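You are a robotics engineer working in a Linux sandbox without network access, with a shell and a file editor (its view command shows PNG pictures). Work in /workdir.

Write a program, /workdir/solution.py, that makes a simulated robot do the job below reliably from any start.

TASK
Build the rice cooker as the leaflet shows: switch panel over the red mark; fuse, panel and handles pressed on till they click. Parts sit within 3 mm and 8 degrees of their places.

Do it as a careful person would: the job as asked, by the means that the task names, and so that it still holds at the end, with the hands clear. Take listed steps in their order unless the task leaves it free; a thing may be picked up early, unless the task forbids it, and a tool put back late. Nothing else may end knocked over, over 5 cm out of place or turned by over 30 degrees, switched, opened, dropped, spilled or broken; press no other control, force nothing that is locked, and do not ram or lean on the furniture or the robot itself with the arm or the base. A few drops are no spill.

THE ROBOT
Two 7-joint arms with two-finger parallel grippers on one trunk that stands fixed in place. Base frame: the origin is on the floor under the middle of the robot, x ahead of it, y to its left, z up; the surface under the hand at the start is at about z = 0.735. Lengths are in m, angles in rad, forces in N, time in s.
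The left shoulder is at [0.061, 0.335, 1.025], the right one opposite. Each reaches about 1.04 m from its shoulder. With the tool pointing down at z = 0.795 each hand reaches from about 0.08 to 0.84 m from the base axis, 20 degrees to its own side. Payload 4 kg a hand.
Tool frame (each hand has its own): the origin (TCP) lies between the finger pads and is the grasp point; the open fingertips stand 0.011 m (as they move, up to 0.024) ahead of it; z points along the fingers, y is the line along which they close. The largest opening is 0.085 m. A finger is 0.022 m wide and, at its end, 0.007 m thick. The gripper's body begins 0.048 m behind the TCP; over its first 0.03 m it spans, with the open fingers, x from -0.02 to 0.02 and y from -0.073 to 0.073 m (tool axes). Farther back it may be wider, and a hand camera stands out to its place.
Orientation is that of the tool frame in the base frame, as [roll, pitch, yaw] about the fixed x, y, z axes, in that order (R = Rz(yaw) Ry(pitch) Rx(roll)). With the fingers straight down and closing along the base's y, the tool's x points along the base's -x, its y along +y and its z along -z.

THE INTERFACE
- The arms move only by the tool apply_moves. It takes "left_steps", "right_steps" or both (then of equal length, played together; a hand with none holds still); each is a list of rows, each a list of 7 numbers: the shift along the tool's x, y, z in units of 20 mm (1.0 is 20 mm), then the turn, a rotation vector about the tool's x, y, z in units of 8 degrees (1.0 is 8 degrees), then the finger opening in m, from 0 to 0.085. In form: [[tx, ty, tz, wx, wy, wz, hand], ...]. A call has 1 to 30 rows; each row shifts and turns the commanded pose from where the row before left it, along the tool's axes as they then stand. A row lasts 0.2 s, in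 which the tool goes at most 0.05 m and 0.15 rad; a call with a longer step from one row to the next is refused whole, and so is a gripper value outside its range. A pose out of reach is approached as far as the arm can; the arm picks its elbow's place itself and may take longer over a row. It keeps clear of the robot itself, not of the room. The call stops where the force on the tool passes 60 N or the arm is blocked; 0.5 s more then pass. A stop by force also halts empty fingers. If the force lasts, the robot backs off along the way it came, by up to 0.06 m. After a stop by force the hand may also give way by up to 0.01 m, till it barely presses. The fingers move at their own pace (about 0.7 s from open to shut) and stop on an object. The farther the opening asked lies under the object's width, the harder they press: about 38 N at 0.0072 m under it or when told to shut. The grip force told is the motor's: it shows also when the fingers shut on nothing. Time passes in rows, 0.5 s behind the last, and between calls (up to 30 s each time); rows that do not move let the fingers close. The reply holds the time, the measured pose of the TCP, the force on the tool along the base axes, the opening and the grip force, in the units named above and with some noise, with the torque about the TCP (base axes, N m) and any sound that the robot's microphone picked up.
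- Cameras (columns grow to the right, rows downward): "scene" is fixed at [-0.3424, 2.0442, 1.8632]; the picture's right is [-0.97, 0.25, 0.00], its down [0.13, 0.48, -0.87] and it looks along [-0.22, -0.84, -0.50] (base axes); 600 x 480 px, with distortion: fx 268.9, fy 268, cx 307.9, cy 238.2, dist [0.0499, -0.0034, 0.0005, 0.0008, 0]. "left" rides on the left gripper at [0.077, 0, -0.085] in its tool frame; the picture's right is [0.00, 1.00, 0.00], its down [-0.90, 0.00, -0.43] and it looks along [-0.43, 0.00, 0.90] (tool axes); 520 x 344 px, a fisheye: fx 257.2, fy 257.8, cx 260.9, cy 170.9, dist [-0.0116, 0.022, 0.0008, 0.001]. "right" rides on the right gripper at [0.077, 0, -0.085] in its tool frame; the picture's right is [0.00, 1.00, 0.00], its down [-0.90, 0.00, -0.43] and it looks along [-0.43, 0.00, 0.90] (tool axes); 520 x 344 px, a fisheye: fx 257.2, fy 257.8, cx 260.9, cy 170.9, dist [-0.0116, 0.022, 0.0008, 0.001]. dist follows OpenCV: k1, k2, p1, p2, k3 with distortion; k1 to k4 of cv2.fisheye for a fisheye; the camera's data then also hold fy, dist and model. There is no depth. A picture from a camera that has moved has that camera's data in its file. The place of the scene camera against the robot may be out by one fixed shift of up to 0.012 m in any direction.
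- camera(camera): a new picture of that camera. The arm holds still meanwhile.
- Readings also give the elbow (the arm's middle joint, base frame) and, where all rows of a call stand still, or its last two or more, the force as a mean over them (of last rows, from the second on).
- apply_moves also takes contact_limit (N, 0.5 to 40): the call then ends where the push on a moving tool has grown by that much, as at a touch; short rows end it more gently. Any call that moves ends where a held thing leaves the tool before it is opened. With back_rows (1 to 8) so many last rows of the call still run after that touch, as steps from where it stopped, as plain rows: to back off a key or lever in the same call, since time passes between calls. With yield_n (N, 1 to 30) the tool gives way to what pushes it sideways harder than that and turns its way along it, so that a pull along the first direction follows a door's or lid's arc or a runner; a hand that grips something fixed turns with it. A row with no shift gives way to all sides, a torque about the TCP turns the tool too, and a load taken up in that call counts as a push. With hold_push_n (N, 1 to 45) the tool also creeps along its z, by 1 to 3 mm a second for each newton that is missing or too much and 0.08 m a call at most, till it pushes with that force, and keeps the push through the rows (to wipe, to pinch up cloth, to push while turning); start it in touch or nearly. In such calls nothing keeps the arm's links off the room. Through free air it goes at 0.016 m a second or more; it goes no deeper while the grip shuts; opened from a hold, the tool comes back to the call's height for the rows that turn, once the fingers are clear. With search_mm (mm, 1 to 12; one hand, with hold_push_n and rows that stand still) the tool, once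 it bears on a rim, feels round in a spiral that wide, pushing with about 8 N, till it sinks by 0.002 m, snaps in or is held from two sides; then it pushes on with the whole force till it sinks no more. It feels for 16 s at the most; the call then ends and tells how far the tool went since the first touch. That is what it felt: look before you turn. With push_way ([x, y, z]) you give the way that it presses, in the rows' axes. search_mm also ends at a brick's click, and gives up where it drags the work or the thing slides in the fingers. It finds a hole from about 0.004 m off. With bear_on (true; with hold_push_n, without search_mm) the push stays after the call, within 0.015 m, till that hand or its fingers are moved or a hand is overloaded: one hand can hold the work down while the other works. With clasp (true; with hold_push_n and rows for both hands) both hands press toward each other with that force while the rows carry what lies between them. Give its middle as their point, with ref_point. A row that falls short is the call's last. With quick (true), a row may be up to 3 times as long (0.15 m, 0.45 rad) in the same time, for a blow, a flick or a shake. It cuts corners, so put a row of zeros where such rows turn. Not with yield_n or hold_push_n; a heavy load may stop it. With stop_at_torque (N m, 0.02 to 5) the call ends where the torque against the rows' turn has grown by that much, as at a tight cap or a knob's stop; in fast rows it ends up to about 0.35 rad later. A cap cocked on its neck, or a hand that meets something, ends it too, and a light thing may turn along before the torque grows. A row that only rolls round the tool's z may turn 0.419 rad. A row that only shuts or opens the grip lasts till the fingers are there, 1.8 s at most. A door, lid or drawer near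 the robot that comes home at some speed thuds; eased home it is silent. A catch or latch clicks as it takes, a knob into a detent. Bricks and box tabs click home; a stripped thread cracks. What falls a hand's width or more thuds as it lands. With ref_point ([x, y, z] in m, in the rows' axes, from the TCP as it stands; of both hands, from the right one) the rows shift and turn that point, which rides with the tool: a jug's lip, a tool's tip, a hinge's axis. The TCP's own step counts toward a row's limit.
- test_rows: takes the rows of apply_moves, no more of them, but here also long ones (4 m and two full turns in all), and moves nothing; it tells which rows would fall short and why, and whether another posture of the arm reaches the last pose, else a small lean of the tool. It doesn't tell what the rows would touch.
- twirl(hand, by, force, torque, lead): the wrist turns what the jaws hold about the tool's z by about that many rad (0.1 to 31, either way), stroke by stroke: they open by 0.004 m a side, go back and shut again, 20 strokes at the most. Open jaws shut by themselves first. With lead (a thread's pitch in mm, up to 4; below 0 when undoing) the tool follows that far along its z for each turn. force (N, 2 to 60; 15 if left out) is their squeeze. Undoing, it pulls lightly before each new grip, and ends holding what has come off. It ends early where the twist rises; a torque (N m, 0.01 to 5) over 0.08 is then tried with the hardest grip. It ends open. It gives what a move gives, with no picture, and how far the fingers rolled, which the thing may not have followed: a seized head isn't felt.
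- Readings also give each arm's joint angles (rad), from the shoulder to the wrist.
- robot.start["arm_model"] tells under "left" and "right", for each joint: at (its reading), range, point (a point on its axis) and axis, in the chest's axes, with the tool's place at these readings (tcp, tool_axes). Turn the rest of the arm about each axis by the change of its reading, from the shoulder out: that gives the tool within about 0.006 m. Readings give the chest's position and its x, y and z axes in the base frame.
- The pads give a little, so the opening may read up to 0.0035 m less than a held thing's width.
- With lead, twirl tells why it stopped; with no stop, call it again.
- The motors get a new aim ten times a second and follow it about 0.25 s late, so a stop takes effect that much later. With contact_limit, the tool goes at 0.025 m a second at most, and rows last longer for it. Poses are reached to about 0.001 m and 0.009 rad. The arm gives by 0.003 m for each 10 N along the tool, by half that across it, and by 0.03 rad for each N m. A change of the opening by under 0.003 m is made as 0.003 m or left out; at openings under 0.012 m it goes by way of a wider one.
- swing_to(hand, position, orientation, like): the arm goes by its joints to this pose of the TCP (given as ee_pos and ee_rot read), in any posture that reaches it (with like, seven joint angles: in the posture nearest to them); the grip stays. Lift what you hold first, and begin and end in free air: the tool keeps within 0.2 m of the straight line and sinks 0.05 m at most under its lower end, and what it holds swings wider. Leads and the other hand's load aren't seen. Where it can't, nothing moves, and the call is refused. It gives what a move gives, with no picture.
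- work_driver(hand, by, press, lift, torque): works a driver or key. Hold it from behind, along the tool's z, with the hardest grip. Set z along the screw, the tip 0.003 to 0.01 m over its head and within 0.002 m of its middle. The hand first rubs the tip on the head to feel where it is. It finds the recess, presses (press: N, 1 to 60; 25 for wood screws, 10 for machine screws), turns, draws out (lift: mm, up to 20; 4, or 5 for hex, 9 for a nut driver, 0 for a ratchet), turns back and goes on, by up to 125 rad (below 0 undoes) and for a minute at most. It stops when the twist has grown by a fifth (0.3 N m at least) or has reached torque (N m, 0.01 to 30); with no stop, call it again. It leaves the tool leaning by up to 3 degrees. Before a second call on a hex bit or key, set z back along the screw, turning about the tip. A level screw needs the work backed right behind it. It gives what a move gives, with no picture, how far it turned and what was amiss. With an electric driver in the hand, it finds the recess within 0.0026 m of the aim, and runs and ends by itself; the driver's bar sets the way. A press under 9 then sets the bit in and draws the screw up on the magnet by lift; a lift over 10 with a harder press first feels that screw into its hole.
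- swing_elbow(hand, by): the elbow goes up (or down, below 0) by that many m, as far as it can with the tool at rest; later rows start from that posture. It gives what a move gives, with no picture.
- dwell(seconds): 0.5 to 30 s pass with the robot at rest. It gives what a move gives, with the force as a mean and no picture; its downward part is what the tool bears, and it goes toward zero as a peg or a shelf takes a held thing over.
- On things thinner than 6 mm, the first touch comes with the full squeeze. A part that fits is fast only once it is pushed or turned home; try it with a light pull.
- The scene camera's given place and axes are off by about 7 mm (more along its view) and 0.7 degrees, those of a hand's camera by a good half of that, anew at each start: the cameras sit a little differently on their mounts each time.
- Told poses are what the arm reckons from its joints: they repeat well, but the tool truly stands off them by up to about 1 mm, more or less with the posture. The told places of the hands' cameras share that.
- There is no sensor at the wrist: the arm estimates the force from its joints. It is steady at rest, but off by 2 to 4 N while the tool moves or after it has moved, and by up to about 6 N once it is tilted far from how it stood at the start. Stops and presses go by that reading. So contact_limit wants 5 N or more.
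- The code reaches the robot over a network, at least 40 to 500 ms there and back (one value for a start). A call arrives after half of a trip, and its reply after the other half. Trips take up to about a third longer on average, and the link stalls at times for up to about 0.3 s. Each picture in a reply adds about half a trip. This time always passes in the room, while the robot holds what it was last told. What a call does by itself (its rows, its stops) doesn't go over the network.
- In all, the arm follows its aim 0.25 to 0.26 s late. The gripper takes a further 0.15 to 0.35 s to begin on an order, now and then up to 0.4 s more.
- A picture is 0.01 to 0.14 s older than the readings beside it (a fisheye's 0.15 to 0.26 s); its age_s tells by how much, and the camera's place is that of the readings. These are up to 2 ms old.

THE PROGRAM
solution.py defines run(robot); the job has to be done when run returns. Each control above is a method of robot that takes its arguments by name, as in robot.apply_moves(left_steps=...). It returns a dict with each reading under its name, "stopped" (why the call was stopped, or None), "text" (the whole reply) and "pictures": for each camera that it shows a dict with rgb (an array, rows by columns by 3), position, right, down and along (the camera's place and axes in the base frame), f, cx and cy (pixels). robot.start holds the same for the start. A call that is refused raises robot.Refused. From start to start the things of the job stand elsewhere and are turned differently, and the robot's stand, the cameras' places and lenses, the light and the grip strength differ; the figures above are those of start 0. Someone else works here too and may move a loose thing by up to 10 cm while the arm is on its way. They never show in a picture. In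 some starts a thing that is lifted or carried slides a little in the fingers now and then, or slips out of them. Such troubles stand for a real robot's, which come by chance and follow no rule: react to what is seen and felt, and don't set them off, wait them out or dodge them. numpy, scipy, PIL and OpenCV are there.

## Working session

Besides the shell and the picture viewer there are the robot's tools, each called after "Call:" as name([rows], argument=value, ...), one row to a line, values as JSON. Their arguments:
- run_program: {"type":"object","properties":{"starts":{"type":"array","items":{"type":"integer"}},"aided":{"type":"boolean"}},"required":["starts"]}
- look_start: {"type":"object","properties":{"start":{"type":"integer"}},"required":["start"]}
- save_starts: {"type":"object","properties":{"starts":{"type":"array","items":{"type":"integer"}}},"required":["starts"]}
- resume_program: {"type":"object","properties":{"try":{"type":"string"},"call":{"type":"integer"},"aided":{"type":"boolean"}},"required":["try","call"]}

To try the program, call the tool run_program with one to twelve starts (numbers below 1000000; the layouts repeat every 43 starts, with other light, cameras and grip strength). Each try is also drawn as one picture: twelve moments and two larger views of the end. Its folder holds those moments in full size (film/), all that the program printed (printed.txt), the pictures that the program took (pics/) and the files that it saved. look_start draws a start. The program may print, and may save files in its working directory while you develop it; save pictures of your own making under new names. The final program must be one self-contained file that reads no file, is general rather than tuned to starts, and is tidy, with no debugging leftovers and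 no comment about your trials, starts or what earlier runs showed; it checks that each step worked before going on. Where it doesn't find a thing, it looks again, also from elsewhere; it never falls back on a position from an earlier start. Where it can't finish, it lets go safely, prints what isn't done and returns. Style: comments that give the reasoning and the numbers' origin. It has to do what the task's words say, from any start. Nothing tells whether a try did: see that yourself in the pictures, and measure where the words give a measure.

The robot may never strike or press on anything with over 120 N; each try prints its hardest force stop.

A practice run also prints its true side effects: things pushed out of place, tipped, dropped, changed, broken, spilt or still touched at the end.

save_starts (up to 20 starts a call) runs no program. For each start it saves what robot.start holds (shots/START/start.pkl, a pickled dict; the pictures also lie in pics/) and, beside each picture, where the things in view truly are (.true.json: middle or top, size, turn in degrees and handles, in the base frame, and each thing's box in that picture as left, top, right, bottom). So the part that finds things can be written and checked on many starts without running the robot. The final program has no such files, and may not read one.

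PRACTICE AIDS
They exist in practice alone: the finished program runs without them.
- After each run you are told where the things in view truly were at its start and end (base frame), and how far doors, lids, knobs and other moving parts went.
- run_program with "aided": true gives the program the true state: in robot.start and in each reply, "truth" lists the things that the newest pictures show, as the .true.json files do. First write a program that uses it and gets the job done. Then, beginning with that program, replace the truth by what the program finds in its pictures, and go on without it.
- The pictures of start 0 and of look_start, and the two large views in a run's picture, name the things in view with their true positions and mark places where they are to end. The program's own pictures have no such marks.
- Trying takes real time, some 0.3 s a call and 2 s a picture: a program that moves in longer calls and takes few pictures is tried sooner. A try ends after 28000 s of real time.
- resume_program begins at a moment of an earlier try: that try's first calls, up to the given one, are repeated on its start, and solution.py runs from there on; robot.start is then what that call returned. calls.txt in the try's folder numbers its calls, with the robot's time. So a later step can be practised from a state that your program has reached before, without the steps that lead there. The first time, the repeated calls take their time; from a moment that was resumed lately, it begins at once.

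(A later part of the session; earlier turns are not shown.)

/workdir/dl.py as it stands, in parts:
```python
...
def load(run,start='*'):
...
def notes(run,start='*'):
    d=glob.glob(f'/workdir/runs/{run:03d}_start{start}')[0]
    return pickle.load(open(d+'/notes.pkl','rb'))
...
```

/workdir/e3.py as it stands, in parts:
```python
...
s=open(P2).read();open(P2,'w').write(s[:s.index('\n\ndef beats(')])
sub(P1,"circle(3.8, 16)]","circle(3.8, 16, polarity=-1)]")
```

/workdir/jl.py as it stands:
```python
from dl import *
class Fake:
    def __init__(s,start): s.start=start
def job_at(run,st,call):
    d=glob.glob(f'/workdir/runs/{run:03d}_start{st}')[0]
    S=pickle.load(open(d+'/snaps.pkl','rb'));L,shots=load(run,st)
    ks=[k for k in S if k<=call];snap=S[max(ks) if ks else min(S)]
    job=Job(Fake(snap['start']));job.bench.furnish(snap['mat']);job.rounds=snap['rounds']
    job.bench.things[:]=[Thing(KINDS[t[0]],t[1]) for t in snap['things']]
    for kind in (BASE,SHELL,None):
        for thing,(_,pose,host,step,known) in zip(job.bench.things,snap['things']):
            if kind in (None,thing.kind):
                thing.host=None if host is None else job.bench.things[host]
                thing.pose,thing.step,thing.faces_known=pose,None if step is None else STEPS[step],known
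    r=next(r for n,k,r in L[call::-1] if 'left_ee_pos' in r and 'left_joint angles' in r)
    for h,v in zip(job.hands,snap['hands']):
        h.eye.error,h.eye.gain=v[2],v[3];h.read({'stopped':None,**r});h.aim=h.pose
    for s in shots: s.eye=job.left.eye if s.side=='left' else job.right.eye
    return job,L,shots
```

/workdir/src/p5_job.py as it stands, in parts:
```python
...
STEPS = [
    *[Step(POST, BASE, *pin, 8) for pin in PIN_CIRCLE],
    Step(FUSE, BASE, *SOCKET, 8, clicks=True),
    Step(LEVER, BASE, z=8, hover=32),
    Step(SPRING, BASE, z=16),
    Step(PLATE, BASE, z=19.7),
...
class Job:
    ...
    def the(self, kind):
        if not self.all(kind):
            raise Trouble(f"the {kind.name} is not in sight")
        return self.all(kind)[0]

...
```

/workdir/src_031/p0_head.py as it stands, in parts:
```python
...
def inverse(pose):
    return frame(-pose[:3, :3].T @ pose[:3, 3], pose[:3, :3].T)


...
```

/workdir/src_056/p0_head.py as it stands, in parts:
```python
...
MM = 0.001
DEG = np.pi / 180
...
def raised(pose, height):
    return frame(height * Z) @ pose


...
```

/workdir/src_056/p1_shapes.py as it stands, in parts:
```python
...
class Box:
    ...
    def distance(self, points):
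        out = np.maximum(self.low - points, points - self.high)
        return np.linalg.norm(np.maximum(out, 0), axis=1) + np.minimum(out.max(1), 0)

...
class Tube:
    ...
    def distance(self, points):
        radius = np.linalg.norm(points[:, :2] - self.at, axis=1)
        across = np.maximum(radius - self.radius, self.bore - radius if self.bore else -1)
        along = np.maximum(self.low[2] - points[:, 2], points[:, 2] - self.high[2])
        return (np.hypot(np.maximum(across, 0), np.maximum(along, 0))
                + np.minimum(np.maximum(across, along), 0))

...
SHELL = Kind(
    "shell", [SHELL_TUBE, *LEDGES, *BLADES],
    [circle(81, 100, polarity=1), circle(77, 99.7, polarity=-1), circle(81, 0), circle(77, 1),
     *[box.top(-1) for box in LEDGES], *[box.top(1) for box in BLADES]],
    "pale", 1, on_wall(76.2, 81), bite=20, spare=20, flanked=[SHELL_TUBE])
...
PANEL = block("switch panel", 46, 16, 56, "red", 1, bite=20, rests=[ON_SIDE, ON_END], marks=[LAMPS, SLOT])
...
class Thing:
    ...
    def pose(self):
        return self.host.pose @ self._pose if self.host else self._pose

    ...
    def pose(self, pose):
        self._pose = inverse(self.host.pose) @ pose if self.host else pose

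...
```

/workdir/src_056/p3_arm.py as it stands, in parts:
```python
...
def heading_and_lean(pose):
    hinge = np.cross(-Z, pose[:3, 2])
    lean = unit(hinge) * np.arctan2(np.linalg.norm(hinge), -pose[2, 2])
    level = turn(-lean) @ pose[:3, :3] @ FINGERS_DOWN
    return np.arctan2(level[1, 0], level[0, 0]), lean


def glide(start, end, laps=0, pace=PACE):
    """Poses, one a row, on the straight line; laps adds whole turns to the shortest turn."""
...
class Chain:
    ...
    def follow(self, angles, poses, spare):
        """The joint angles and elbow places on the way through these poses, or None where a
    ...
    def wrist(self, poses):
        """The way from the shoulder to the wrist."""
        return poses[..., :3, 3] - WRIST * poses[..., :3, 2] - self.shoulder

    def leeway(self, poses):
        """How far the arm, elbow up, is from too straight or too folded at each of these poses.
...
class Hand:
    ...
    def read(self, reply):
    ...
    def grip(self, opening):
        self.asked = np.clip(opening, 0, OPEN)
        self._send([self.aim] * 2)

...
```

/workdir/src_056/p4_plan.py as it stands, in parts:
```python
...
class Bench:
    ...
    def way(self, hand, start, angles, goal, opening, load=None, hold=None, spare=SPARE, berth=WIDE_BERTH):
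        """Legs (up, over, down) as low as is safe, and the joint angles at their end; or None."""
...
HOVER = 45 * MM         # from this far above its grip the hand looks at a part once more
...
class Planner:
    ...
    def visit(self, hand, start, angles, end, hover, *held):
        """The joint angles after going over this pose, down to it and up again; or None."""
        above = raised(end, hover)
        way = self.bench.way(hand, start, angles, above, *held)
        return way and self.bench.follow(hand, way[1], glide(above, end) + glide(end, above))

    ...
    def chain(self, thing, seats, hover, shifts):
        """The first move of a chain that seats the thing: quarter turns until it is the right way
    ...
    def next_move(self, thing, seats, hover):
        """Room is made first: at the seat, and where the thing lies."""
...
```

```bash
cd /workdir && grep -n "panel\|looking again\|limber" runs/057_start393/dev.txt | grep -v "still\|search" | cut -c1-170 | tail -42; cat > t115.py <<'EOF'
from jl import *
job,L,shots=job_at(57,393,632)
for c in range(618,645):
    n,k,r=L[c]
    if n!='camera': print(c,n,np.round(r['right_ee_pos'],3),np.round(r['right_joint angles'],2),r['stopped'] and r['stopped'][:30])
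print(job.right.chain.limits)
EOF
python t115.py
```

```text
43:the shell is not where it was; looking again
156:  [394] loose panel 1.00/117 d[-0.5 -0.6  0. ] r[-0.  -0.  -0.3] | t-e [1.3 0.5 0. ] tilt 90
228:[544] t=1102 switch panel down right w46 [ 680. -245.  743.] h-103 l7 -> [380. -29. 743.] h-43 l7
230:  [551] loose panel 0.95/94 d[1.1 0.1 0. ] r[ 0.  -0.   0.2] | t-e [0.2 0.5 0. ] tilt 90
231:  [556] load panel 0.96/94 d[ 0.1 -0.  -0. ] r[-0.3 -1.  -0.3] | t-e [ 0.5 -0.   0.2] tilt 90
233:the switch panel has slipped out of the fingers; looking again
238:  found switch panel 0.89 [376. -43. 743.] [0. 1. 0.]
247:  [600] loose panel 1.00/56 d[0.1 0.3 0. ] r[ 0.  -0.   0.1] | t-e [0.3 0.2 0. ] tilt 90
252:  [608] loose panel 0.97/59 d[ 0.8 -0.7  0. ] r[-0.   0.  -0.7] | t-e [-0.5  1.   0. ] tilt 90
259:  [617] loose panel 1.00/74 d[-0.3  0.9  0. ] r[-0.  -0.   0.2] | t-e [-0.2  0.   0. ] tilt 90
267:[617] t=1270 switch panel down right w46 [376. -42. 743.] h144 l35 -> [360. -10. 735.] h120 l55
269:  [627] loose panel 0.88/64 d[-0.9 -0.3  0. ] r[ 0.  -0.  -0.4] | t-e [0.7 0.4 0. ] tilt 90
270:  [632] load panel 0.92/64 d[-0.4  0.2  1.2] r[-0.8  0.6 -0.1] | t-e [ 0.6 -0.5 -0.8] tilt 90
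271:the right hand has no clear way; looking again
284:  [679] loose panel 1.00/56 d[-0.2 -0.2  0. ] r[ 0.  -0.   0.4] | t-e [0.8 0.2 0. ] tilt 90
289:  [687] loose panel 0.97/59 d[ 0.7 -0.6  0. ] r[-0.   0.  -0.3] | t-e [0.1 0.8 0. ] tilt 90
296:  [696] loose panel 0.90/117 d[-0.9  1.   0. ] r[-0.  -0.   0.1] | t-e [ 1.  -0.2  0. ] tilt 90
304:[696] t=1441 switch panel down right w46 [375. -42. 743.] h144 l40 -> [360. -10. 735.] h120 l50
306:  [705] loose panel 0.94/64 d[ 0.3 -0.   0. ] r[ 0.  0. -1.] | t-e [ 0.7 -0.1  0. ] tilt 90
307:  [710] load panel 0.91/64 d[-0.2 -0.1  0.2] r[ 0.3  1.6 -0.2] | t-e [0.6 0.4 0.4] tilt 90
308:the right hand has no clear way; looking again
321:  [758] loose panel 0.78/55 d[-0.2  0.2  0. ] r[ 0.  -0.   0.3] | t-e [0.6 0.  0. ] tilt 90
326:  [765] loose panel 0.98/59 d[ 0.9 -0.8  0. ] r[-0.  -0.  -0.5] | t-e [-0.3  0.9  0. ] tilt 90
333:  [774] loose panel 0.89/117 d[-1.1  0.7  0. ] r[-0.   0.  -0.1] | t-e [0.8 0.1 0. ] tilt 90
341:[774] t=1601 switch panel down right w46 [376. -43. 743.] h143 l50 -> [360. -10. 735.] h150 l40
343:  [783] loose panel 0.80/94 d[0.6 0.2 0. ] r[-0. -0. -0.] | t-e [ 0.2 -0.1  0. ] tilt 90
344:  [788] load panel 0.82/94 d[-0.9 -0.3  1.3] r[ 0.6  1.1 -0. ] | t-e [ 0.8 -0.  -1.1] tilt 90
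345:  [792] load panel 0.88/94 d[-0.9  0.2  1.4] r[-0.8  2.7  0.1] | t-e [ 1.1 -0.3 -2.4] tilt 1
347:  [799] loose panel 0.85/94 d[ 0.9 -0.3  0. ] r[0. 0. 0.] | t-e [0.1 0.3 0. ] tilt 0
349:  [807] loose panel 0.91/88 d[-1.2 -0.2  0. ] r[ 0.   0.  -1.4] | t-e [1.3 0.6 0. ] tilt 0
355:[807] t=1666 switch panel SEAT right w46 [360. -11. 763.] h-31 l7 -> [ 524. -104.  759.] h-0 l7
359:  [823] loose panel 0.98/94 d[0.5 0.2 0. ] r[0.  0.  1.4] | t-e [0.8 0.4 0. ] tilt 0
360:  [828] load panel 0.94/94 d[-0.4 -0.1  0.6] r[ 0.2 -0.4  0.3] | t-e [-0.1 -0.   0. ] tilt 0
361:  [831] load panel 0.93/94 d[-0.5 -0.1  0.5] r[-0.1  0.4  0.2] | t-e [ 0.5  0.1 -1. ] tilt 0
362:  [836] load panel 0.80/94 d[-0.2 -0.1 -0.2] r[ 0.1  1.2 -0. ] | t-e [ 0.7 -0.3 -0.8] tilt 0
618 apply_moves [ 0.395 -0.361  0.904] [ 0.49  0.3   0.74  2.09 -0.27  0.84 -1.16] None
619 apply_moves [ 0.395 -0.361  0.904] [ 0.49  0.3   0.74  2.09 -0.27  0.84 -1.17] None
620 apply_moves [ 0.395 -0.361  0.904] [ 0.49  0.3   0.74  2.09 -0.27  0.84 -1.17] None
621 apply_moves [ 0.355 -0.027  0.874] [ 1.66  0.66  0.66  1.89  0.3   0.81 -1.93] None
623 apply_moves [ 0.356 -0.027  0.875] [ 1.65  0.66  0.66  1.88  0.3   0.82 -1.93] None
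624 apply_moves [ 0.357 -0.027  0.876] [ 1.65  0.66  0.66  1.88  0.3   0.82 -1.93] None
625 apply_moves [ 0.357 -0.029  0.805] [ 1.62  0.82  0.62  1.93  0.26  0.64 -1.98] None
626 apply_moves [ 0.356 -0.028  0.806] [ 1.63  0.81  0.62  1.92  0.26  0.65 -1.98] None
628 apply_moves [ 0.355 -0.028  0.791] [ 1.62  0.85  0.61  1.92  0.25  0.64 -1.99] None
629 apply_moves [ 0.355 -0.027  0.761] [ 1.61  0.92  0.6   1.92  0.23  0.58 -2.01] None
630 apply_moves [ 0.355 -0.027  0.761] [ 1.61  0.92  0.6   1.92  0.23  0.58 -2.01] None
631 apply_moves [ 0.355 -0.027  0.78 ] [ 1.62  0.87  0.61  1.92  0.24  0.6  -2.  ] None
633 swing_elbow [ 0.355 -0.027  0.78 ] [ 1.31  0.8   0.14  1.91  0.74  0.76 -2.46] None
634 swing_elbow [ 0.355 -0.027  0.781] [ 1.31  0.8   0.14  1.91  0.74  0.76 -2.46] None
635 swing_elbow [ 0.355 -0.027  0.78 ] [ 1.31  0.8   0.14  1.91  0.74  0.76 -2.46] None
636 apply_moves [ 0.354 -0.027  0.807] [ 1.3   0.73  0.13  1.91  0.72  0.81 -2.41] None
637 apply_moves [ 0.354 -0.027  0.761] [ 1.33  0.84  0.17  1.91  0.75  0.72 -2.49] stopped in row 25 (right hand)
638 apply_moves [ 0.354 -0.027  0.761] [ 1.32  0.84  0.16  1.92  0.75  0.71 -2.49] None
639 apply_moves [ 0.354 -0.027  0.806] [ 1.31  0.74  0.14  1.91  0.71  0.8  -2.4 ] None
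640 apply_moves [ 0.354 -0.027  0.806] [ 1.31  0.74  0.14  1.91  0.71  0.8  -2.4 ] None
641 apply_moves [ 0.354 -0.027  0.852] [ 1.3   0.64  0.13  1.89  0.67  0.9  -2.32] None
644 apply_moves [ 0.354 -0.028  0.876] [ 1.29  0.59  0.12  1.87  0.65  0.95 -2.28] None
[[-3.0543  3.0543]
 [-2.1991  2.1991]
 [-3.0543  3.0543]
 [ 0.0349  2.5307]
 [-3.0543  3.0543]
 [-2.042   2.042 ]
 [-3.0543  3.0543]]
```

```bash
cd /workdir && cat > t115.py <<'EOF'
from jl import *
job,L,shots=job_at(57,393,617)
N=pickle.load(open('runs/057_start393/notes.pkl','rb'))
panel=job.the(PANEL)
panel.pose=[n for n in N if n[0]==627][0][4]
step=[s for s in STEPS if s.kind is PANEL][0]
m=job.planner.next_move(panel,[job.the(SHELL).pose@step.seat],step.hover)
h=m.hand
print(h.side,np.round(m.goal[:3,3],3),[ (round(a/DEG),round(np.linalg.norm(b)/DEG)) for a,b in (heading_and_lean(panel.pose@m.grip.pose),heading_and_lean(m.goal@m.grip.pose))])
put=m.goal@m.grip.pose
print('leeway',h.chain.leeway(put),h.chain.leeway(raised(put,HOVER)))
pick=panel.pose@m.grip.pose
a=job.planner.visit(h,h.aim,h.angles,pick,HOVER,m.grip.opening);print('plan lifted',np.round(a,2))
w=job.bench.way(h,raised(pick,HOVER),a,raised(put,HOVER),m.grip.width,panel,inverse(m.grip.pose));print('plan end',np.round(w[1],2),[np.round(l[-1][:3,3],3) for l in w[0]])
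ang=a
for p in sum(w[0],[]):
    ang=h.chain.follow(ang,[p],-1)[0];print(np.round(ang,2))
for c in (631,635):
    h.read(L[c][2]);h.aim=h.pose;panel.pose=[n for n in N if n[0]==632][0][3]
    h.load,h.hold=panel,inverse(h.pose)@panel.pose
    goal=raised(m.goal@inverse(h.hold),HOVER)
    print(c,'wrist',np.linalg.norm(h.chain.wrist(goal)),h.chain.leeway(goal))
    ang=h.angles
    for p in glide(h.aim,goal):
        r=h.chain.follow(ang,[p],-1);ang=r[0];print(np.round(ang,2),np.round(job.bench.furniture[0].distance(r[1]),3))
    print(job.bench.way(h,h.aim,h.angles,goal,h.opening,h.load,h.hold,-0.3,6*MM) is None)
    h.load=None
EOF
python t115.py
```

```text
right [ 0.36  -0.01   0.735] [(144, 35), (120, 55)]
leeway 0.11479296199580458 0.10799990203553965
plan lifted [ 1.61  0.81  0.61  1.92  0.29  0.65 -2.  ]
plan end [-0.22  0.99 -0.64  1.86 -0.56  0.8  -0.82] [array([ 0.369, -0.025,  0.832])]
[ 1.54  0.74  0.57  1.96  0.25  0.59 -1.96]
[ 1.44  0.68  0.51  1.99  0.21  0.53 -1.9 ]
[ 1.32  0.62  0.43  2.02  0.16  0.48 -1.82]
[ 1.18  0.57  0.32  2.04  0.09  0.44 -1.72]
[ 1.    0.54  0.2   2.05  0.    0.41 -1.61]
[ 0.81  0.53  0.05  2.06 -0.09  0.4  -1.48]
[ 0.62  0.53 -0.1   2.06 -0.19  0.4  -1.35]
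[ 0.44  0.56 -0.24  2.05 -0.28  0.42 -1.23]
[ 0.28  0.6  -0.36  2.04 -0.36  0.45 -1.12]
[ 0.14  0.65 -0.45  2.02 -0.42  0.48 -1.03]
[ 0.03  0.71 -0.52  1.99 -0.47  0.53 -0.96]
[-0.06  0.78 -0.57  1.97 -0.5   0.59 -0.91]
[-0.13  0.85 -0.6   1.93 -0.53  0.65 -0.87]
[-0.18  0.92 -0.62  1.9  -0.55  0.72 -0.84]
[-0.22  0.99 -0.64  1.86 -0.56  0.8  -0.82]
631 wrist 0.4411874335956842 0.1073710477510157
[ 1.54  0.8   0.57  1.97  0.21  0.53 -1.95] [0.468]
[ 1.45  0.73  0.51  2.    0.18  0.47 -1.89] [0.444]
[ 1.32  0.66  0.43  2.03  0.13  0.43 -1.82] [0.417]
[ 1.17  0.61  0.32  2.05  0.08  0.39 -1.73] [0.386]
[ 0.99  0.58  0.18  2.07  0.01  0.36 -1.62] [0.354]
[ 0.79  0.56  0.02  2.07 -0.07  0.35 -1.51] [0.319]
[ 0.59  0.56 -0.14  2.07 -0.15  0.35 -1.39] [0.283]
[ 0.4   0.59 -0.29  2.06 -0.23  0.37 -1.27] [0.247]
[ 0.23  0.63 -0.41  2.05 -0.29  0.4  -1.18] [0.212]
[ 0.09  0.68 -0.51  2.03 -0.34  0.44 -1.09] [0.179]
[-0.02  0.75 -0.59  2.   -0.38  0.49 -1.03] [0.15]
[-0.11  0.81 -0.64  1.97 -0.42  0.55 -0.98] [0.122]
[-0.18  0.88 -0.68  1.94 -0.44  0.62 -0.94] [0.099]
[-0.23  0.95 -0.7   1.9  -0.46  0.69 -0.91] [0.078]
[-0.27  1.03 -0.72  1.86 -0.48  0.76 -0.89] [0.06]
False
635 wrist 0.441429720475064 0.10731990318062525
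[ 1.24  0.74  0.12  1.95  0.72  0.67 -2.43] [0.43]
[ 1.15  0.68  0.08  1.99  0.69  0.59 -2.37] [0.405]
[ 1.04  0.64  0.02  2.02  0.64  0.52 -2.3 ] [0.378]
[ 0.9   0.6  -0.06  2.04  0.58  0.46 -2.21] [0.349]
[ 0.74  0.59 -0.16  2.06  0.5   0.41 -2.09] [0.317]
[ 0.56  0.59 -0.3   2.06  0.42  0.38 -1.97] [0.283]
[ 0.38  0.61 -0.44  2.06  0.34  0.37 -1.85] [0.245]
[ 0.2   0.65 -0.58  2.05  0.27  0.38 -1.75] [0.206]
[ 0.05  0.71 -0.7   2.04  0.22  0.4  -1.66] [0.167]
[-0.08  0.79 -0.8   2.02  0.18  0.43 -1.59] [0.129]
[-0.19  0.87 -0.88  1.99  0.15  0.47 -1.52] [0.094]
[-0.27  0.96 -0.94  1.96  0.12  0.51 -1.47] [0.062]
[-0.34  1.04 -0.99  1.93  0.09  0.57 -1.43] [0.034]
[-0.39  1.13 -1.02  1.89  0.06  0.63 -1.39] [0.01]
[-0.43  1.22 -1.05  1.85  0.04  0.69 -1.36] [-0.009]
True
```

Call:
run_program(starts=[395,396,397,398,399,400,401,402,403,404,405,406], aided=true)

```text
start 395: the program ran to its end; ended at 1426 s after 694 calls; force stops 0; side effects: none; picture: runs/058_start395/film.png
truly, at the start (base frame, m): rice cooker base middle [0.667, -0.092, 0.748], turned -85.0 degrees; ceramic post middle [0.703, -0.248, 0.746], turned 163.0 degrees; ceramic post middle [0.525, 0.036, 0.746], turned -56.0 degrees; ceramic post middle [0.625, 0.025, 0.746], turned -84.0 degrees; switch arm middle [0.53, -0.102, 0.739], turned 35.0 degrees; sensor spring middle [0.663, -0.226, 0.741], turned 81.0 degrees; heating plate middle [0.411, 0.12, 0.745], turned 42.0 degrees; pot sensor middle [0.793, -0.138, 0.743], turned -96.0 degrees; rice cooker shell middle [0.751, 0.13, 0.785], turned -90.0 degrees; inner pot middle [0.74, -0.359, 0.78], turned -85.0 degrees; rice cooker lid middle [0.464, -0.278, 0.756], turned -102.0 degrees; switch panel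 middle [0.77, -0.222, 0.743], turned -40.0 degrees; side handle middle [0.59, 0.185, 0.744], turned -179.0 degrees; side handle middle [0.424, -0.14, 0.744], turned -143.0 degrees; steel thumb nut middle [0.53, 0.313, 0.741], turned -90.0 degrees; steel thumb nut middle [0.585, 0.313, 0.741], turned -90.0 degrees
truly, at the end (base frame, m): rice cooker base middle [0.661, -0.1, 0.748], turned -76.0 degrees; heating plate middle [0.662, -0.1, 0.764], turned 44.0 degrees; rice cooker shell middle [0.652, -0.102, 0.801], turned -74.0 degrees; inner pot middle [0.696, -0.37, 0.81], turned -90.0 degrees; rice cooker lid middle [0.464, -0.278, 0.756], turned -102.0 degrees; switch panel middle [0.573, -0.124, 0.787], turned -74.0 degrees; side handle middle [0.635, -0.008, 0.83], turned 107.0 degrees; side handle middle [0.687, -0.19, 0.83], turned -74.0 degrees; motor end bell middle [0.575, 0.393, 0.754], turned 0.0 degrees; motor stator middle [0.575, 0.478, 0.753], turned 0.0 degrees; steel thumb nut middle [0.53, 0.313, 0.741], turned -90.0 degrees; steel thumb nut middle [0.585, 0.313, 0.741], turned -90.0 degrees; front fan guard middle [0.75, 0.371, 0.754], turned 0.0 degrees; motor rotor middle [0.805, 0.508, 0.8], turned -90.0 degrees; guard cap middle [0.805, 0.581, 0.742], turned -90.0 degrees
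end 694 1426 left 2

start 396: the program ran to its end; ended at 1834 s after 950 calls; force stops 0; side effects: none; picture: runs/058_start396/film.png
truly, at the start (base frame, m): rice cooker base middle [0.614, -0.105, 0.748], turned -90.0 degrees; ceramic post middle [0.644, -0.235, 0.746], turned -75.0 degrees; ceramic post middle [0.364, 0.024, 0.746], turned 166.0 degrees; ceramic post middle [0.424, -0.09, 0.746], turned 111.0 degrees; switch arm middle [0.439, -0.153, 0.739], turned -116.0 degrees; sensor spring middle [0.714, -0.273, 0.741], turned -92.0 degrees; heating plate middle [0.442, 0.154, 0.745], turned 160.0 degrees; pot sensor middle [0.499, -0.051, 0.743], turned 8.0 degrees; rice cooker shell middle [0.694, 0.149, 0.785], turned -90.0 degrees; inner pot middle [0.674, -0.395, 0.78], turned 176.0 degrees; rice cooker lid middle [0.362, -0.341, 0.756], turned 0.0 degrees; thermal fuse middle [0.446, -0.015, 0.741], turned 141.0 degrees; switch panel middle [0.739, -0.155, 0.743], turned -68.0 degrees; side handle middle [0.372, -0.063, 0.744], turned 48.0 degrees; side handle middle [0.548, -0.227, 0.744], turned 130.0 degrees; steel thumb nut middle [0.535, 0.313, 0.741], turned -90.0 degrees
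truly, at the end (base frame, m): rice cooker base middle [0.615, -0.105, 0.748], turned -90.0 degrees; heating plate middle [0.616, -0.105, 0.764], turned 151.0 degrees; rice cooker shell middle [0.607, -0.105, 0.801], turned -89.0 degrees; inner pot middle [0.616, -0.105, 0.818], turned 177.0 degrees; rice cooker lid middle [0.616, -0.105, 0.877], turned 1.0 degrees; switch panel middle [0.524, -0.107, 0.787], turned -89.0 degrees; motor end bell middle [0.525, 0.393, 0.754], turned 0.0 degrees; motor stator middle [0.525, 0.478, 0.753], turned 0.0 degrees; steel thumb nut middle [0.535, 0.313, 0.741], turned -90.0 degrees; front fan guard middle [0.7, 0.371, 0.754], turned 0.0 degrees; motor rotor middle [0.755, 0.508, 0.8], turned -90.0 degrees; guard cap middle [0.755, 0.581, 0.742], turned -90.0 degrees
end 950 1834 left 0

start 397: the program ran to its end; ended at 1785 s after 825 calls; force stops 0; side effects: none; picture: runs/058_start397/film.png
truly, at the start (base frame, m): rice cooker base middle [0.612, -0.104, 0.748], turned -93.0 degrees; ceramic post middle [0.745, -0.114, 0.746], turned 4.0 degrees; ceramic post middle [0.499, -0.056, 0.746], turned -108.0 degrees; ceramic post middle [0.413, 0.121, 0.746], turned -72.0 degrees; switch arm middle [0.379, -0.111, 0.739], turned 108.0 degrees; sensor spring middle [0.583, -0.222, 0.741], turned 7.0 degrees; heating plate middle [0.53, 0.161, 0.745], turned -90.0 degrees; pot sensor middle [0.7, -0.234, 0.743], turned -168.0 degrees; rice cooker shell middle [0.701, 0.13, 0.785], turned -90.0 degrees; inner pot middle [0.682, -0.389, 0.78], turned -89.0 degrees; rice cooker lid middle [0.373, -0.345, 0.756], turned 82.0 degrees; thermal fuse middle [0.761, -0.274, 0.741], turned 11.0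 degrees; switch panel middle [0.481, -0.171, 0.743], turned -98.0 degrees; side handle middle [0.538, 0.034, 0.744], turned -8.0 degrees; side handle middle [0.507, -0.249, 0.744], turned 106.0 degrees; steel thumb nut middle [0.535, 0.313, 0.741], turned -90.0 degrees
truly, at the end (base frame, m): rice cooker base middle [0.613, -0.103, 0.748], turned -92.0 degrees; heating plate middle [0.615, -0.103, 0.764], turned -92.0 degrees; rice cooker shell middle [0.605, -0.102, 0.801], turned -91.0 degrees; inner pot middle [0.614, -0.102, 0.818], turned -90.0 degrees; rice cooker lid middle [0.614, -0.103, 0.877], turned 82.0 degrees; switch panel middle [0.523, -0.101, 0.787], turned -91.0 degrees; side handle middle [0.613, -0.197, 0.83], turned 88.0 degrees; motor end bell middle [0.525, 0.393, 0.754], turned 0.0 degrees; motor stator middle [0.525, 0.478, 0.753], turned 0.0 degrees; steel thumb nut middle [0.535, 0.313, 0.741], turned -90.0 degrees; front fan guard middle [0.7, 0.371, 0.754], turned 0.0 degrees; motor rotor middle [0.755, 0.508, 0.8], turned -90.0 degrees; guard cap middle [0.755, 0.581, 0.742], turned -90.0 degrees
end 825 1784 left 0

start 398: the program ran to its end; ended at 1471 s after 779 calls; force stops 0; side effects: none; picture: runs/058_start398/film.png
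truly, at the start (base frame, m): rice cooker base middle [0.604, -0.101, 0.748], turned -96.0 degrees; ceramic post middle [0.459, -0.013, 0.746], turned -115.0 degrees; ceramic post middle [0.359, -0.005, 0.746], turned 171.0 degrees; ceramic post middle [0.341, 0.048, 0.746], turned 10.0 degrees; switch arm middle [0.745, -0.028, 0.739], turned 33.0 degrees; sensor spring middle [0.436, 0.05, 0.741], turned 142.0 degrees; heating plate middle [0.527, 0.15, 0.745], turned -92.0 degrees; pot sensor middle [0.743, -0.223, 0.743], turned -6.0 degrees; rice cooker shell middle [0.701, 0.13, 0.785], turned -90.0 degrees; inner pot middle [0.681, -0.348, 0.78], turned -81.0 degrees; rice cooker lid middle [0.366, -0.244, 0.756], turned -75.0 degrees; thermal fuse middle [0.735, -0.103, 0.741], turned 80.0 degrees; switch panel middle [0.739, -0.171, 0.743], turned 28.0 degrees; side handle middle [0.447, -0.086, 0.744], turned -55.0 degrees; side handle middle [0.556, 0.046, 0.744], turned 35.0 degrees; steel thumb nut middle [0.535, 0.313, 0.741], turned -90.0 degrees
truly, at the end (base frame, m): rice cooker base middle [0.604, -0.1, 0.748], turned -96.0 degrees; rice cooker shell middle [0.596, -0.099, 0.801], turned -96.0 degrees; inner pot middle [0.605, -0.1, 0.818], turned -86.0 degrees; rice cooker lid middle [0.606, -0.1, 0.877], turned -66.0 degrees; switch panel middle [0.514, -0.091, 0.787], turned -95.0 degrees; side handle middle [0.596, -0.194, 0.83], turned -96.0 degrees; side handle middle [0.615, -0.006, 0.83], turned 85.0 degrees; motor end bell middle [0.525, 0.393, 0.754], turned 0.0 degrees; motor stator middle [0.525, 0.478, 0.753], turned 0.0 degrees; steel thumb nut middle [0.48, 0.313, 0.741], turned -90.0 degrees; front fan guard middle [0.7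, 0.371, 0.754], turned 0.0 degrees; motor rotor middle [0.755, 0.508, 0.8], turned -90.0 degrees; guard cap middle [0.755, 0.581, 0.742], turned -90.0 degrees
end 779 1471 left 0

start 399: the program ran to its end; ended at 1586 s after 841 calls; force stops 0; side effects: none; picture: runs/058_start399/film.png
truly, at the start (base frame, m): rice cooker base middle [0.592, -0.158, 0.748], turned -180.0 degrees; ceramic post middle [0.445, -0.195, 0.746], turned -64.0 degrees; ceramic post middle [0.608, 0.024, 0.746], turned 43.0 degrees; switch arm middle [0.609, -0.286, 0.739], turned -101.0 degrees; sensor spring middle [0.707, -0.076, 0.741], turned -131.0 degrees; heating plate middle [0.504, 0.144, 0.745], turned -57.0 degrees; pot sensor middle [0.813, -0.168, 0.743], turned 161.0 degrees; rice cooker shell middle [0.741, 0.089, 0.785], turned -93.0 degrees; inner pot middle [0.765, -0.41, 0.78], turned -90.0 degrees; rice cooker lid middle [0.586, -0.444, 0.756], turned 96.0 degrees; thermal fuse middle [0.711, -0.259, 0.741], turned 17.0 degrees; switch panel middle [0.509, -0.29, 0.743], turned 104.0 degrees; side handle middle [0.55, 0.004, 0.744], turned 166.0 degrees; side handle middle [0.457, -0.097, 0.744], turned 97.0 degrees; steel thumb nut middle [0.53, 0.263, 0.741], turned -90.0 degrees; steel thumb nut middle [0.585, 0.263, 0.741], turned -90.0 degrees
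truly, at the end (base frame, m): rice cooker base middle [0.593, -0.159, 0.748], turned -179.0 degrees; heating plate middle [0.593, -0.159, 0.764], turned -59.0 degrees; rice cooker shell middle [0.593, -0.149, 0.801], turned -179.0 degrees; inner pot middle [0.593, -0.159, 0.818], turned -89.0 degrees; rice cooker lid middle [0.593, -0.16, 0.877], turned 96.0 degrees; switch panel middle [0.592, -0.067, 0.787], turned -179.0 degrees; side handle middle [0.499, -0.16, 0.83], turned -179.0 degrees; motor end bell middle [0.575, 0.343, 0.754], turned 0.0 degrees; motor stator middle [0.575, 0.428, 0.753], turned 0.0 degrees; front fan guard middle [0.75, 0.321, 0.754], turned 0.0 degrees; motor rotor middle [0.805, 0.458, 0.8], turned -90.0 degrees; guard cap middle [0.805, 0.531, 0.742], turned -90.0 degrees
end 841 1586 left 0

start 400: the program ran to its end; ended at 1717 s after 878 calls; force stops 0; side effects: none; picture: runs/058_start400/film.png
truly, at the start (base frame, m): rice cooker base middle [0.652, -0.105, 0.748], turned -90.0 degrees; ceramic post middle [0.384, 0.031, 0.746], turned 150.0 degrees; ceramic post middle [0.538, -0.181, 0.746], turned -27.0 degrees; ceramic post middle [0.606, 0.006, 0.746], turned 176.0 degrees; switch arm middle [0.617, -0.332, 0.739], turned 41.0 degrees; heating plate middle [0.568, 0.157, 0.745], turned -81.0 degrees; pot sensor middle [0.694, -0.234, 0.743], turned -88.0 degrees; rice cooker shell middle [0.742, 0.125, 0.785], turned -90.0 degrees; inner pot middle [0.762, -0.357, 0.78], turned -88.0 degrees; rice cooker lid middle [0.438, -0.371, 0.756], turned -155.0 degrees; thermal fuse middle [0.788, -0.01, 0.741], turned 48.0 degrees; switch panel middle [0.802, -0.058, 0.743], turned 152.0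 degrees; side handle middle [0.536, -0.015, 0.744], turned 169.0 degrees; side handle middle [0.444, 0.01, 0.744], turned -60.0 degrees; steel thumb nut middle [0.53, 0.313, 0.741], turned -90.0 degrees; steel thumb nut middle [0.585, 0.313, 0.741], turned -90.0 degrees
truly, at the end (base frame, m): rice cooker base middle [0.652, -0.105, 0.748], turned -90.0 degrees; heating plate middle [0.652, -0.105, 0.764], turned -90.0 degrees; rice cooker shell middle [0.643, -0.105, 0.801], turned -89.0 degrees; inner pot middle [0.652, -0.105, 0.818], turned -88.0 degrees; rice cooker lid middle [0.652, -0.104, 0.877], turned -154.0 degrees; switch panel middle [0.561, -0.106, 0.787], turned -89.0 degrees; side handle middle [0.653, -0.2, 0.83], turned 90.0 degrees; side handle middle [0.651, -0.011, 0.83], turned -89.0 degrees; motor end bell middle [0.575, 0.393, 0.754], turned 0.0 degrees; motor stator middle [0.575, 0.478, 0.753], turned 0.0 degrees; steel thumb nut middle [0.53, 0.313, 0.741], turned -90.0 degrees; steel thumb nut middle [0.585, 0.313, 0.741], turned -90.0 degrees; front fan guard middle [0.75, 0.371, 0.754], turned 0.0 degrees; motor rotor middle [0.805, 0.508, 0.8], turned -90.0 degrees; guard cap middle [0.805, 0.581, 0.742], turned -90.0 degrees
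end 878 1716 left 0

start 401: the program ran to its end; ended at 1333 s after 718 calls; force stops 0; side effects: none; picture: runs/058_start401/film.png
truly, at the start (base frame, m): rice cooker base middle [0.614, -0.205, 0.748], turned -90.0 degrees; ceramic post middle [0.498, -0.086, 0.746], turned 113.0 degrees; ceramic post middle [0.554, -0.322, 0.746], turned 152.0 degrees; ceramic post middle [0.501, -0.038, 0.746], turned -69.0 degrees; switch arm middle [0.482, -0.226, 0.739], turned 0.0 degrees; sensor spring middle [0.501, -0.141, 0.741], turned -49.0 degrees; heating plate middle [0.444, 0.093, 0.745], turned -3.0 degrees; pot sensor middle [0.658, -0.335, 0.743], turned 120.0 degrees; rice cooker shell middle [0.673, 0.048, 0.785], turned -93.0 degrees; inner pot middle [0.715, -0.46, 0.78], turned -90.0 degrees; rice cooker lid middle [0.535, -0.442, 0.756], turned -86.0 degrees; thermal fuse middle [0.757, -0.209, 0.741], turned -174.0 degrees; switch panel middle [0.409, -0.266, 0.743], turned -20.0 degrees; side handle middle [0.39, -0.18, 0.744], turned -18.0 degrees; side handle middle [0.382, -0.396, 0.744], turned 21.0 degrees; steel thumb nut middle [0.48, 0.213, 0.741], turned -90.0 degrees
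truly, at the end (base frame, m): rice cooker base middle [0.615, -0.205, 0.748], turned -90.0 degrees; rice cooker shell middle [0.607, -0.205, 0.801], turned -89.0 degrees; inner pot middle [0.616, -0.205, 0.818], turned -90.0 degrees; rice cooker lid middle [0.616, -0.205, 0.877], turned -84.0 degrees; switch panel middle [0.524, -0.207, 0.787], turned -89.0 degrees; side handle middle [0.614, -0.111, 0.83], turned -89.0 degrees; motor end bell middle [0.525, 0.293, 0.754], turned 0.0 degrees; motor stator middle [0.525, 0.378, 0.753], turned 0.0 degrees; steel thumb nut middle [0.535, 0.213, 0.741], turned -90.0 degrees; front fan guard middle [0.7, 0.271, 0.754], turned 0.0 degrees; motor rotor middle [0.755, 0.408, 0.8], turned -90.0 degrees; guard cap middle [0.755, 0.481, 0.742], turned -90.0 degrees
end 718 1333 left 0

start 402: the program ran to its end; ended at 1467 s after 782 calls; force stops 0; side effects: none; picture: runs/058_start402/film.png
truly, at the start (base frame, m): rice cooker base middle [0.621, -0.103, 0.748], turned -89.0 degrees; ceramic post middle [0.448, 0.011, 0.746], turned 86.0 degrees; ceramic post middle [0.543, 0.22, 0.746], turned -87.0 degrees; ceramic post middle [0.559, 0.182, 0.746], turned -36.0 degrees; switch arm middle [0.483, -0.255, 0.739], turned -4.0 degrees; sensor spring middle [0.757, -0.133, 0.741], turned -12.0 degrees; heating plate middle [0.443, 0.198, 0.745], turned -164.0 degrees; pot sensor middle [0.743, -0.233, 0.743], turned 13.0 degrees; rice cooker shell middle [0.701, 0.13, 0.785], turned -90.0 degrees; inner pot middle [0.693, -0.385, 0.78], turned -90.0 degrees; rice cooker lid middle [0.339, -0.332, 0.756], turned 101.0 degrees; thermal fuse middle [0.494, 0.013, 0.741], turned -24.0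 degrees; switch panel middle [0.383, -0.135, 0.743], turned -33.0 degrees; side handle middle [0.599, -0.246, 0.744], turned 79.0 degrees; side handle middle [0.499, 0.063, 0.744], turned 121.0 degrees; steel thumb nut middle [0.535, 0.313, 0.741], turned -90.0 degrees
truly, at the end (base frame, m): rice cooker base middle [0.622, -0.103, 0.748], turned -89.0 degrees; heating plate middle [0.622, -0.103, 0.764], turned 150.0 degrees; rice cooker shell middle [0.612, -0.103, 0.801], turned -91.0 degrees; inner pot middle [0.622, -0.104, 0.818], turned -92.0 degrees; rice cooker lid middle [0.621, -0.104, 0.877], turned 85.0 degrees; switch panel middle [0.53, -0.101, 0.787], turned -92.0 degrees; side handle middle [0.619, -0.198, 0.83], turned 89.0 degrees; motor end bell middle [0.525, 0.393, 0.754], turned 0.0 degrees; motor stator middle [0.525, 0.478, 0.753], turned 0.0 degrees; steel thumb nut middle [0.535, 0.313, 0.741], turned -90.0 degrees; front fan guard middle [0.7, 0.371, 0.754], turned 0.0 degrees; motor rotor middle [0.755, 0.508, 0.8], turned -90.0 degrees; guard cap middle [0.755, 0.581, 0.742], turned -90.0 degrees
end 782 1467 left 0

start 403: the program ran to its end; ended at 1332 s after 768 calls; force stops 0; side effects: none; picture: runs/058_start403/film.png
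truly, at the start (base frame, m): rice cooker base middle [0.626, -0.11, 0.748], turned -110.0 degrees; ceramic post middle [0.465, 0.028, 0.746], turned -145.0 degrees; ceramic post middle [0.355, -0.145, 0.746], turned 2.0 degrees; ceramic post middle [0.438, -0.008, 0.746], turned 123.0 degrees; switch arm middle [0.491, -0.207, 0.739], turned -4.0 degrees; sensor spring middle [0.524, -0.274, 0.741], turned -144.0 degrees; heating plate middle [0.433, 0.155, 0.745], turned 141.0 degrees; rice cooker shell middle [0.688, 0.123, 0.785], turned -93.0 degrees; inner pot middle [0.715, -0.36, 0.78], turned -90.0 degrees; rice cooker lid middle [0.534, -0.388, 0.756], turned 96.0 degrees; thermal fuse middle [0.748, -0.252, 0.741], turned 4.0 degrees; switch panel middle [0.417, -0.303, 0.743], turned 165.0 degrees; side handle middle [0.415, -0.163, 0.744], turned -160.0 degrees; side handle middle [0.384, -0.222, 0.744], turned 112.0 degrees; steel thumb nut middle [0.48, 0.313, 0.741], turned -90.0 degrees; steel thumb nut middle [0.535, 0.313, 0.741], turned -90.0 degrees
truly, at the end (base frame, m): rice cooker base middle [0.627, -0.11, 0.748], turned -110.0 degrees; rice cooker shell middle [0.619, -0.109, 0.801], turned -110.0 degrees; inner pot middle [0.628, -0.112, 0.818], turned -95.0 degrees; rice cooker lid middle [0.627, -0.112, 0.877], turned 100.0 degrees; switch panel middle [0.542, -0.08, 0.787], turned -109.0 degrees; side handle middle [0.595, -0.201, 0.83], turned -111.0 degrees; side handle middle [0.66, -0.023, 0.83], turned 70.0 degrees; motor end bell middle [0.525, 0.393, 0.754], turned 0.0 degrees; motor stator middle [0.525, 0.478, 0.753], turned 0.0 degrees; steel thumb nut middle [0.48, 0.313, 0.741], turned -90.0 degrees; spacer sleeve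 middle [0.48, 0.543, 0.741], turned -90.0 degrees; steel thumb nut middle [0.535, 0.313, 0.741], turned -90.0 degrees; front fan guard middle [0.7, 0.371, 0.754], turned 0.0 degrees; motor rotor middle [0.755, 0.508, 0.8], turned -90.0 degrees; guard cap middle [0.755, 0.581, 0.742], turned -90.0 degrees
end 768 1332 left 0

start 404: the program ran to its end; ended at 1270 s after 686 calls; force stops 0; side effects: none; picture: runs/058_start404/film.png
truly, at the start (base frame, m): rice cooker base middle [0.666, -0.112, 0.748], turned -89.0 degrees; ceramic post middle [0.49, -0.132, 0.746], turned -75.0 degrees; ceramic post middle [0.651, -0.24, 0.746], turned 107.0 degrees; ceramic post middle [0.563, 0.143, 0.746], turned -20.0 degrees; switch arm middle [0.488, -0.205, 0.739], turned 100.0 degrees; sensor spring middle [0.542, -0.127, 0.741], turned 159.0 degrees; heating plate middle [0.405, 0.065, 0.745], turned 156.0 degrees; pot sensor middle [0.808, -0.206, 0.743], turned 136.0 degrees; rice cooker shell middle [0.751, 0.13, 0.785], turned -90.0 degrees; inner pot middle [0.752, -0.363, 0.78], turned -97.0 degrees; rice cooker lid middle [0.538, -0.362, 0.756], turned -171.0 degrees; thermal fuse middle [0.525, -0.068, 0.741], turned 157.0 degrees; switch panel middle [0.806, -0.077, 0.743], turned -43.0 degrees; side handle middle [0.403, -0.185, 0.744], turned 87.0 degrees; side handle middle [0.596, -0.233, 0.744], turned -101.0 degrees; steel thumb nut middle [0.53, 0.313, 0.741], turned -90.0 degrees
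truly, at the end (base frame, m): rice cooker base middle [0.667, -0.112, 0.748], turned -89.0 degrees; heating plate middle [0.667, -0.112, 0.764], turned 150.0 degrees; rice cooker shell middle [0.658, -0.112, 0.801], turned -89.0 degrees; inner pot middle [0.667, -0.111, 0.818], turned -95.0 degrees; rice cooker lid middle [0.667, -0.112, 0.877], turned -170.0 degrees; switch panel middle [0.576, -0.113, 0.787], turned -89.0 degrees; side handle middle [0.666, -0.017, 0.83], turned 92.0 degrees; side handle middle [0.669, -0.206, 0.83], turned -89.0 degrees; motor end bell middle [0.575, 0.393, 0.754], turned 0.0 degrees; motor stator middle [0.575, 0.478, 0.753], turned 0.0 degrees; front fan guard middle [0.75, 0.371, 0.754], turned 0.0 degrees; motor rotor middle [0.805, 0.508, 0.8], turned -90.0 degrees; guard cap middle [0.805, 0.581, 0.742], turned -90.0 degrees
end 686 1270 left 0

start 405: the program ran to its end; ended at 1421 s after 742 calls; force stops 0; side effects: none; picture: runs/058_start405/film.png
truly, at the start (base frame, m): rice cooker base middle [0.605, -0.125, 0.748], turned -88.0 degrees; ceramic post middle [0.413, -0.096, 0.746], turned 7.0 degrees; ceramic post middle [0.717, -0.147, 0.746], turned 165.0 degrees; ceramic post middle [0.629, 0.016, 0.746], turned 65.0 degrees; switch arm middle [0.356, -0.239, 0.739], turned -116.0 degrees; sensor spring middle [0.415, 0.001, 0.741], turned -160.0 degrees; heating plate middle [0.314, 0.062, 0.745], turned -93.0 degrees; pot sensor middle [0.705, 0.012, 0.743], turned 78.0 degrees; rice cooker shell middle [0.685, 0.152, 0.785], turned -85.0 degrees; inner pot middle [0.715, -0.36, 0.78], turned -90.0 degrees; rice cooker lid middle [0.513, -0.373, 0.756], turned -99.0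 degrees; thermal fuse middle [0.721, -0.035, 0.741], turned 78.0 degrees; switch panel middle [0.538, 0.015, 0.743], turned 82.0 degrees; side handle middle [0.481, -0.137, 0.744], turned 14.0 degrees; side handle middle [0.451, -0.195, 0.744], turned -100.0 degrees; steel thumb nut middle [0.48, 0.313, 0.741], turned -90.0 degrees
truly, at the end (base frame, m): rice cooker base middle [0.606, -0.125, 0.748], turned -87.0 degrees; rice cooker shell middle [0.598, -0.125, 0.801], turned -87.0 degrees; inner pot middle [0.607, -0.125, 0.818], turned -87.0 degrees; rice cooker lid middle [0.607, -0.126, 0.877], turned -96.0 degrees; switch panel middle [0.515, -0.129, 0.787], turned -87.0 degrees; side handle middle [0.603, -0.031, 0.83], turned 93.0 degrees; side handle middle [0.611, -0.219, 0.83], turned -88.0 degrees; motor end bell middle [0.525, 0.393, 0.754], turned 0.0 degrees; motor stator middle [0.525, 0.478, 0.753], turned 0.0 degrees; front fan guard middle [0.7, 0.371, 0.754], turned 0.0 degrees; motor rotor middle [0.755, 0.508, 0.8], turned -90.0 degrees; guard cap middle [0.755, 0.581, 0.742], turned -90.0 degrees
end 742 1420 left 0

start 406: the program ran to its end; ended at 1456 s after 780 calls; force stops 0; side effects: none; picture: runs/058_start406/film.png
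truly, at the start (base frame, m): rice cooker base middle [0.693, -0.103, 0.748], turned -174.0 degrees; ceramic post middle [0.392, -0.198, 0.746], turned 97.0 degrees; ceramic post middle [0.458, -0.192, 0.746], turned 125.0 degrees; ceramic post middle [0.385, -0.107, 0.746], turned -118.0 degrees; switch arm middle [0.571, -0.324, 0.739], turned 98.0 degrees; sensor spring middle [0.57, -0.149, 0.741], turned 157.0 degrees; heating plate middle [0.453, 0.183, 0.745], turned 63.0 degrees; pot sensor middle [0.526, -0.055, 0.743], turned 17.0 degrees; rice cooker shell middle [0.695, 0.127, 0.785], turned -91.0 degrees; inner pot middle [0.707, -0.358, 0.78], turned -89.0 degrees; rice cooker lid middle [0.435, -0.397, 0.756], turned 92.0 degrees; thermal fuse middle [0.66, -0.239, 0.741], turned 31.0 degrees; switch panel middle [0.54, -0.226, 0.743], turned 44.0 degrees; side handle middle [0.486, 0.061, 0.744], turned 150.0 degrees; side handle middle [0.467, -0.085, 0.744], turned -178.0 degrees; steel thumb nut middle [0.535, 0.313, 0.741], turned -90.0 degrees
truly, at the end (base frame, m): rice cooker base middle [0.693, -0.103, 0.748], turned -174.0 degrees; rice cooker shell middle [0.692, -0.094, 0.801], turned -174.0 degrees; inner pot middle [0.693, -0.104, 0.818], turned -78.0 degrees; rice cooker lid middle [0.693, -0.104, 0.877], turned -172.0 degrees; switch panel middle [0.683, -0.013, 0.787], turned -173.0 degrees; side handle middle [0.599, -0.114, 0.83], turned -174.0 degrees; motor end bell middle [0.525, 0.393, 0.754], turned 0.0 degrees; motor stator middle [0.525, 0.478, 0.753], turned 0.0 degrees; front fan guard middle [0.7, 0.371, 0.754], turned 0.0 degrees; motor rotor middle [0.755, 0.508, 0.8], turned -90.0 degrees; guard cap middle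 [0.755, 0.581, 0.742], turned -90.0 degrees
end 780 1456 left 0
```

```bash
cd /workdir; grep -n "" runs/058_start395/dev.txt | sed -n '/inner pot SEAT/,+44p' | cut -c1-210; for f in runs/058_start*/dev.txt; do echo -n "$(echo $f | cut -d/ -f2) "; grep "looking again" $f | cut -c1-45 | tr '\n' '|'; echo; done | cut -c1-300
```

```text
285:[657] t=1359 inner pot SEAT right w8 [ 740. -358.  780.] h-90 l15 -> [668. -93. 786.] h-84 l15
286:  check  (0)
287:  [662] host shell 0.83/428 d[-0.2 -0.2  0. ] r[0.  0.  0.3] | t-e [0.5 0.8 0. ] tilt 0
288:  check  (2)
289:  [668] loose pot 0.87/231 d[-0.6 -0.3  0. ] r[0. 0. 0.] | t-e [ 1.  -0.3  0.3] tilt 0
290:  [673] load pot 0.86/198 d[-0.6 -5.5 15. ] r[ 5.  -0.1 -0. ] | t-e [-0.5  1.1  0.3] tilt 5
291:  [678] load pot 0.17/198 d[0.8 0.5 0.3] r[-0.9 -0.8 -0.1] | t-e [-28.8 -14.9   9.5] tilt 22
292:the inner pot is not in the fingers as it was taken; looking again
293:the inner pot has slipped out of the fingers; looking again
294:    [681] apply_moves stopped in row 3 (right hand): the arm was blocked; the commanded pose is now the measured one {'open': (0.0848, 0.0032)}
295:the right hand was stopped in row 3 (right hand): the arm was blocked; the commanded pose is now the measured one; looking again
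296:    [682] apply_moves stopped in row 1 (right hand): the arm was blocked; the commanded pose is now the measured one {'open': (0.0848, 0.0032)}
297:the right hand was stopped in row 1 (right hand): the arm was blocked; the commanded pose is now the measured one; looking again
298:    [683] apply_moves stopped in row 1 (right hand): the arm was blocked; the commanded pose is now the measured one {'open': (0.0848, 0.0032)}
299:the right hand was stopped in row 1 (right hand): the arm was blocked; the commanded pose is now the measured one; looking again
300:    [684] apply_moves stopped in row 1 (right hand): the arm was blocked; the commanded pose is now the measured one {'open': (0.0848, 0.0032)}
301:the right hand was stopped in row 1 (right hand): the arm was blocked; the commanded pose is now the measured one; looking again
302:    [685] apply_moves stopped in row 1 (right hand): the arm was blocked; the commanded pose is now the measured one {'open': (0.0848, 0.0032)}
303:the right hand was stopped in row 1 (right hand): the arm was blocked; the commanded pose is now the measured one; looking again
304:    [686] apply_moves stopped in row 1 (right hand): the arm was blocked; the commanded pose is now the measured one {'open': (0.0848, 0.0032)}
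305:the right hand was stopped in row 1 (right hand): the arm was blocked; the commanded pose is now the measured one; looking again
306:    [687] apply_moves stopped in row 1 (right hand): the arm was blocked; the commanded pose is now the measured one {'open': (0.0848, 0.0032)}
307:the right hand was stopped in row 1 (right hand): the arm was blocked; the commanded pose is now the measured one; looking again
308:    [688] apply_moves stopped in row 1 (right hand): the arm was blocked; the commanded pose is now the measured one {'open': (0.0848, 0.0032)}
309:the right hand was stopped in row 1 (right hand): the arm was blocked; the commanded pose is now the measured one; looking again
310:    [689] apply_moves stopped in row 1 (right hand): the arm was blocked; the commanded pose is now the measured one {'open': (0.0848, 0.0032)}
311:Not mounted: inner pot, lid
058_start395 the switch panel is not where it was; looking|the inner pot is not in the fingers as it was|the inner pot has slipped out of the fingers;|the right hand was stopped in row 3 (right ha|the right hand was stopped in row 1 (right ha|the right hand was stopped in row 1 (right ha|the right h
058_start396 the switch arm is not where it was; looking a|the thermal fuse has slipped out of the finge|the left hand was stopped in row 1 (left hand|the switch arm has slipped out of the fingers|the pot sensor has slipped out of the fingers|
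058_start397 
058_start398 
058_start399 the ceramic post is not where it was; looking|
058_start400 the switch panel has slipped out of the finge|
058_start401 
058_start402 
058_start403 the lid has slipped out of the fingers; looki|
058_start404 
058_start405 
058_start406 the switch arm has slipped out of the fingers|
```

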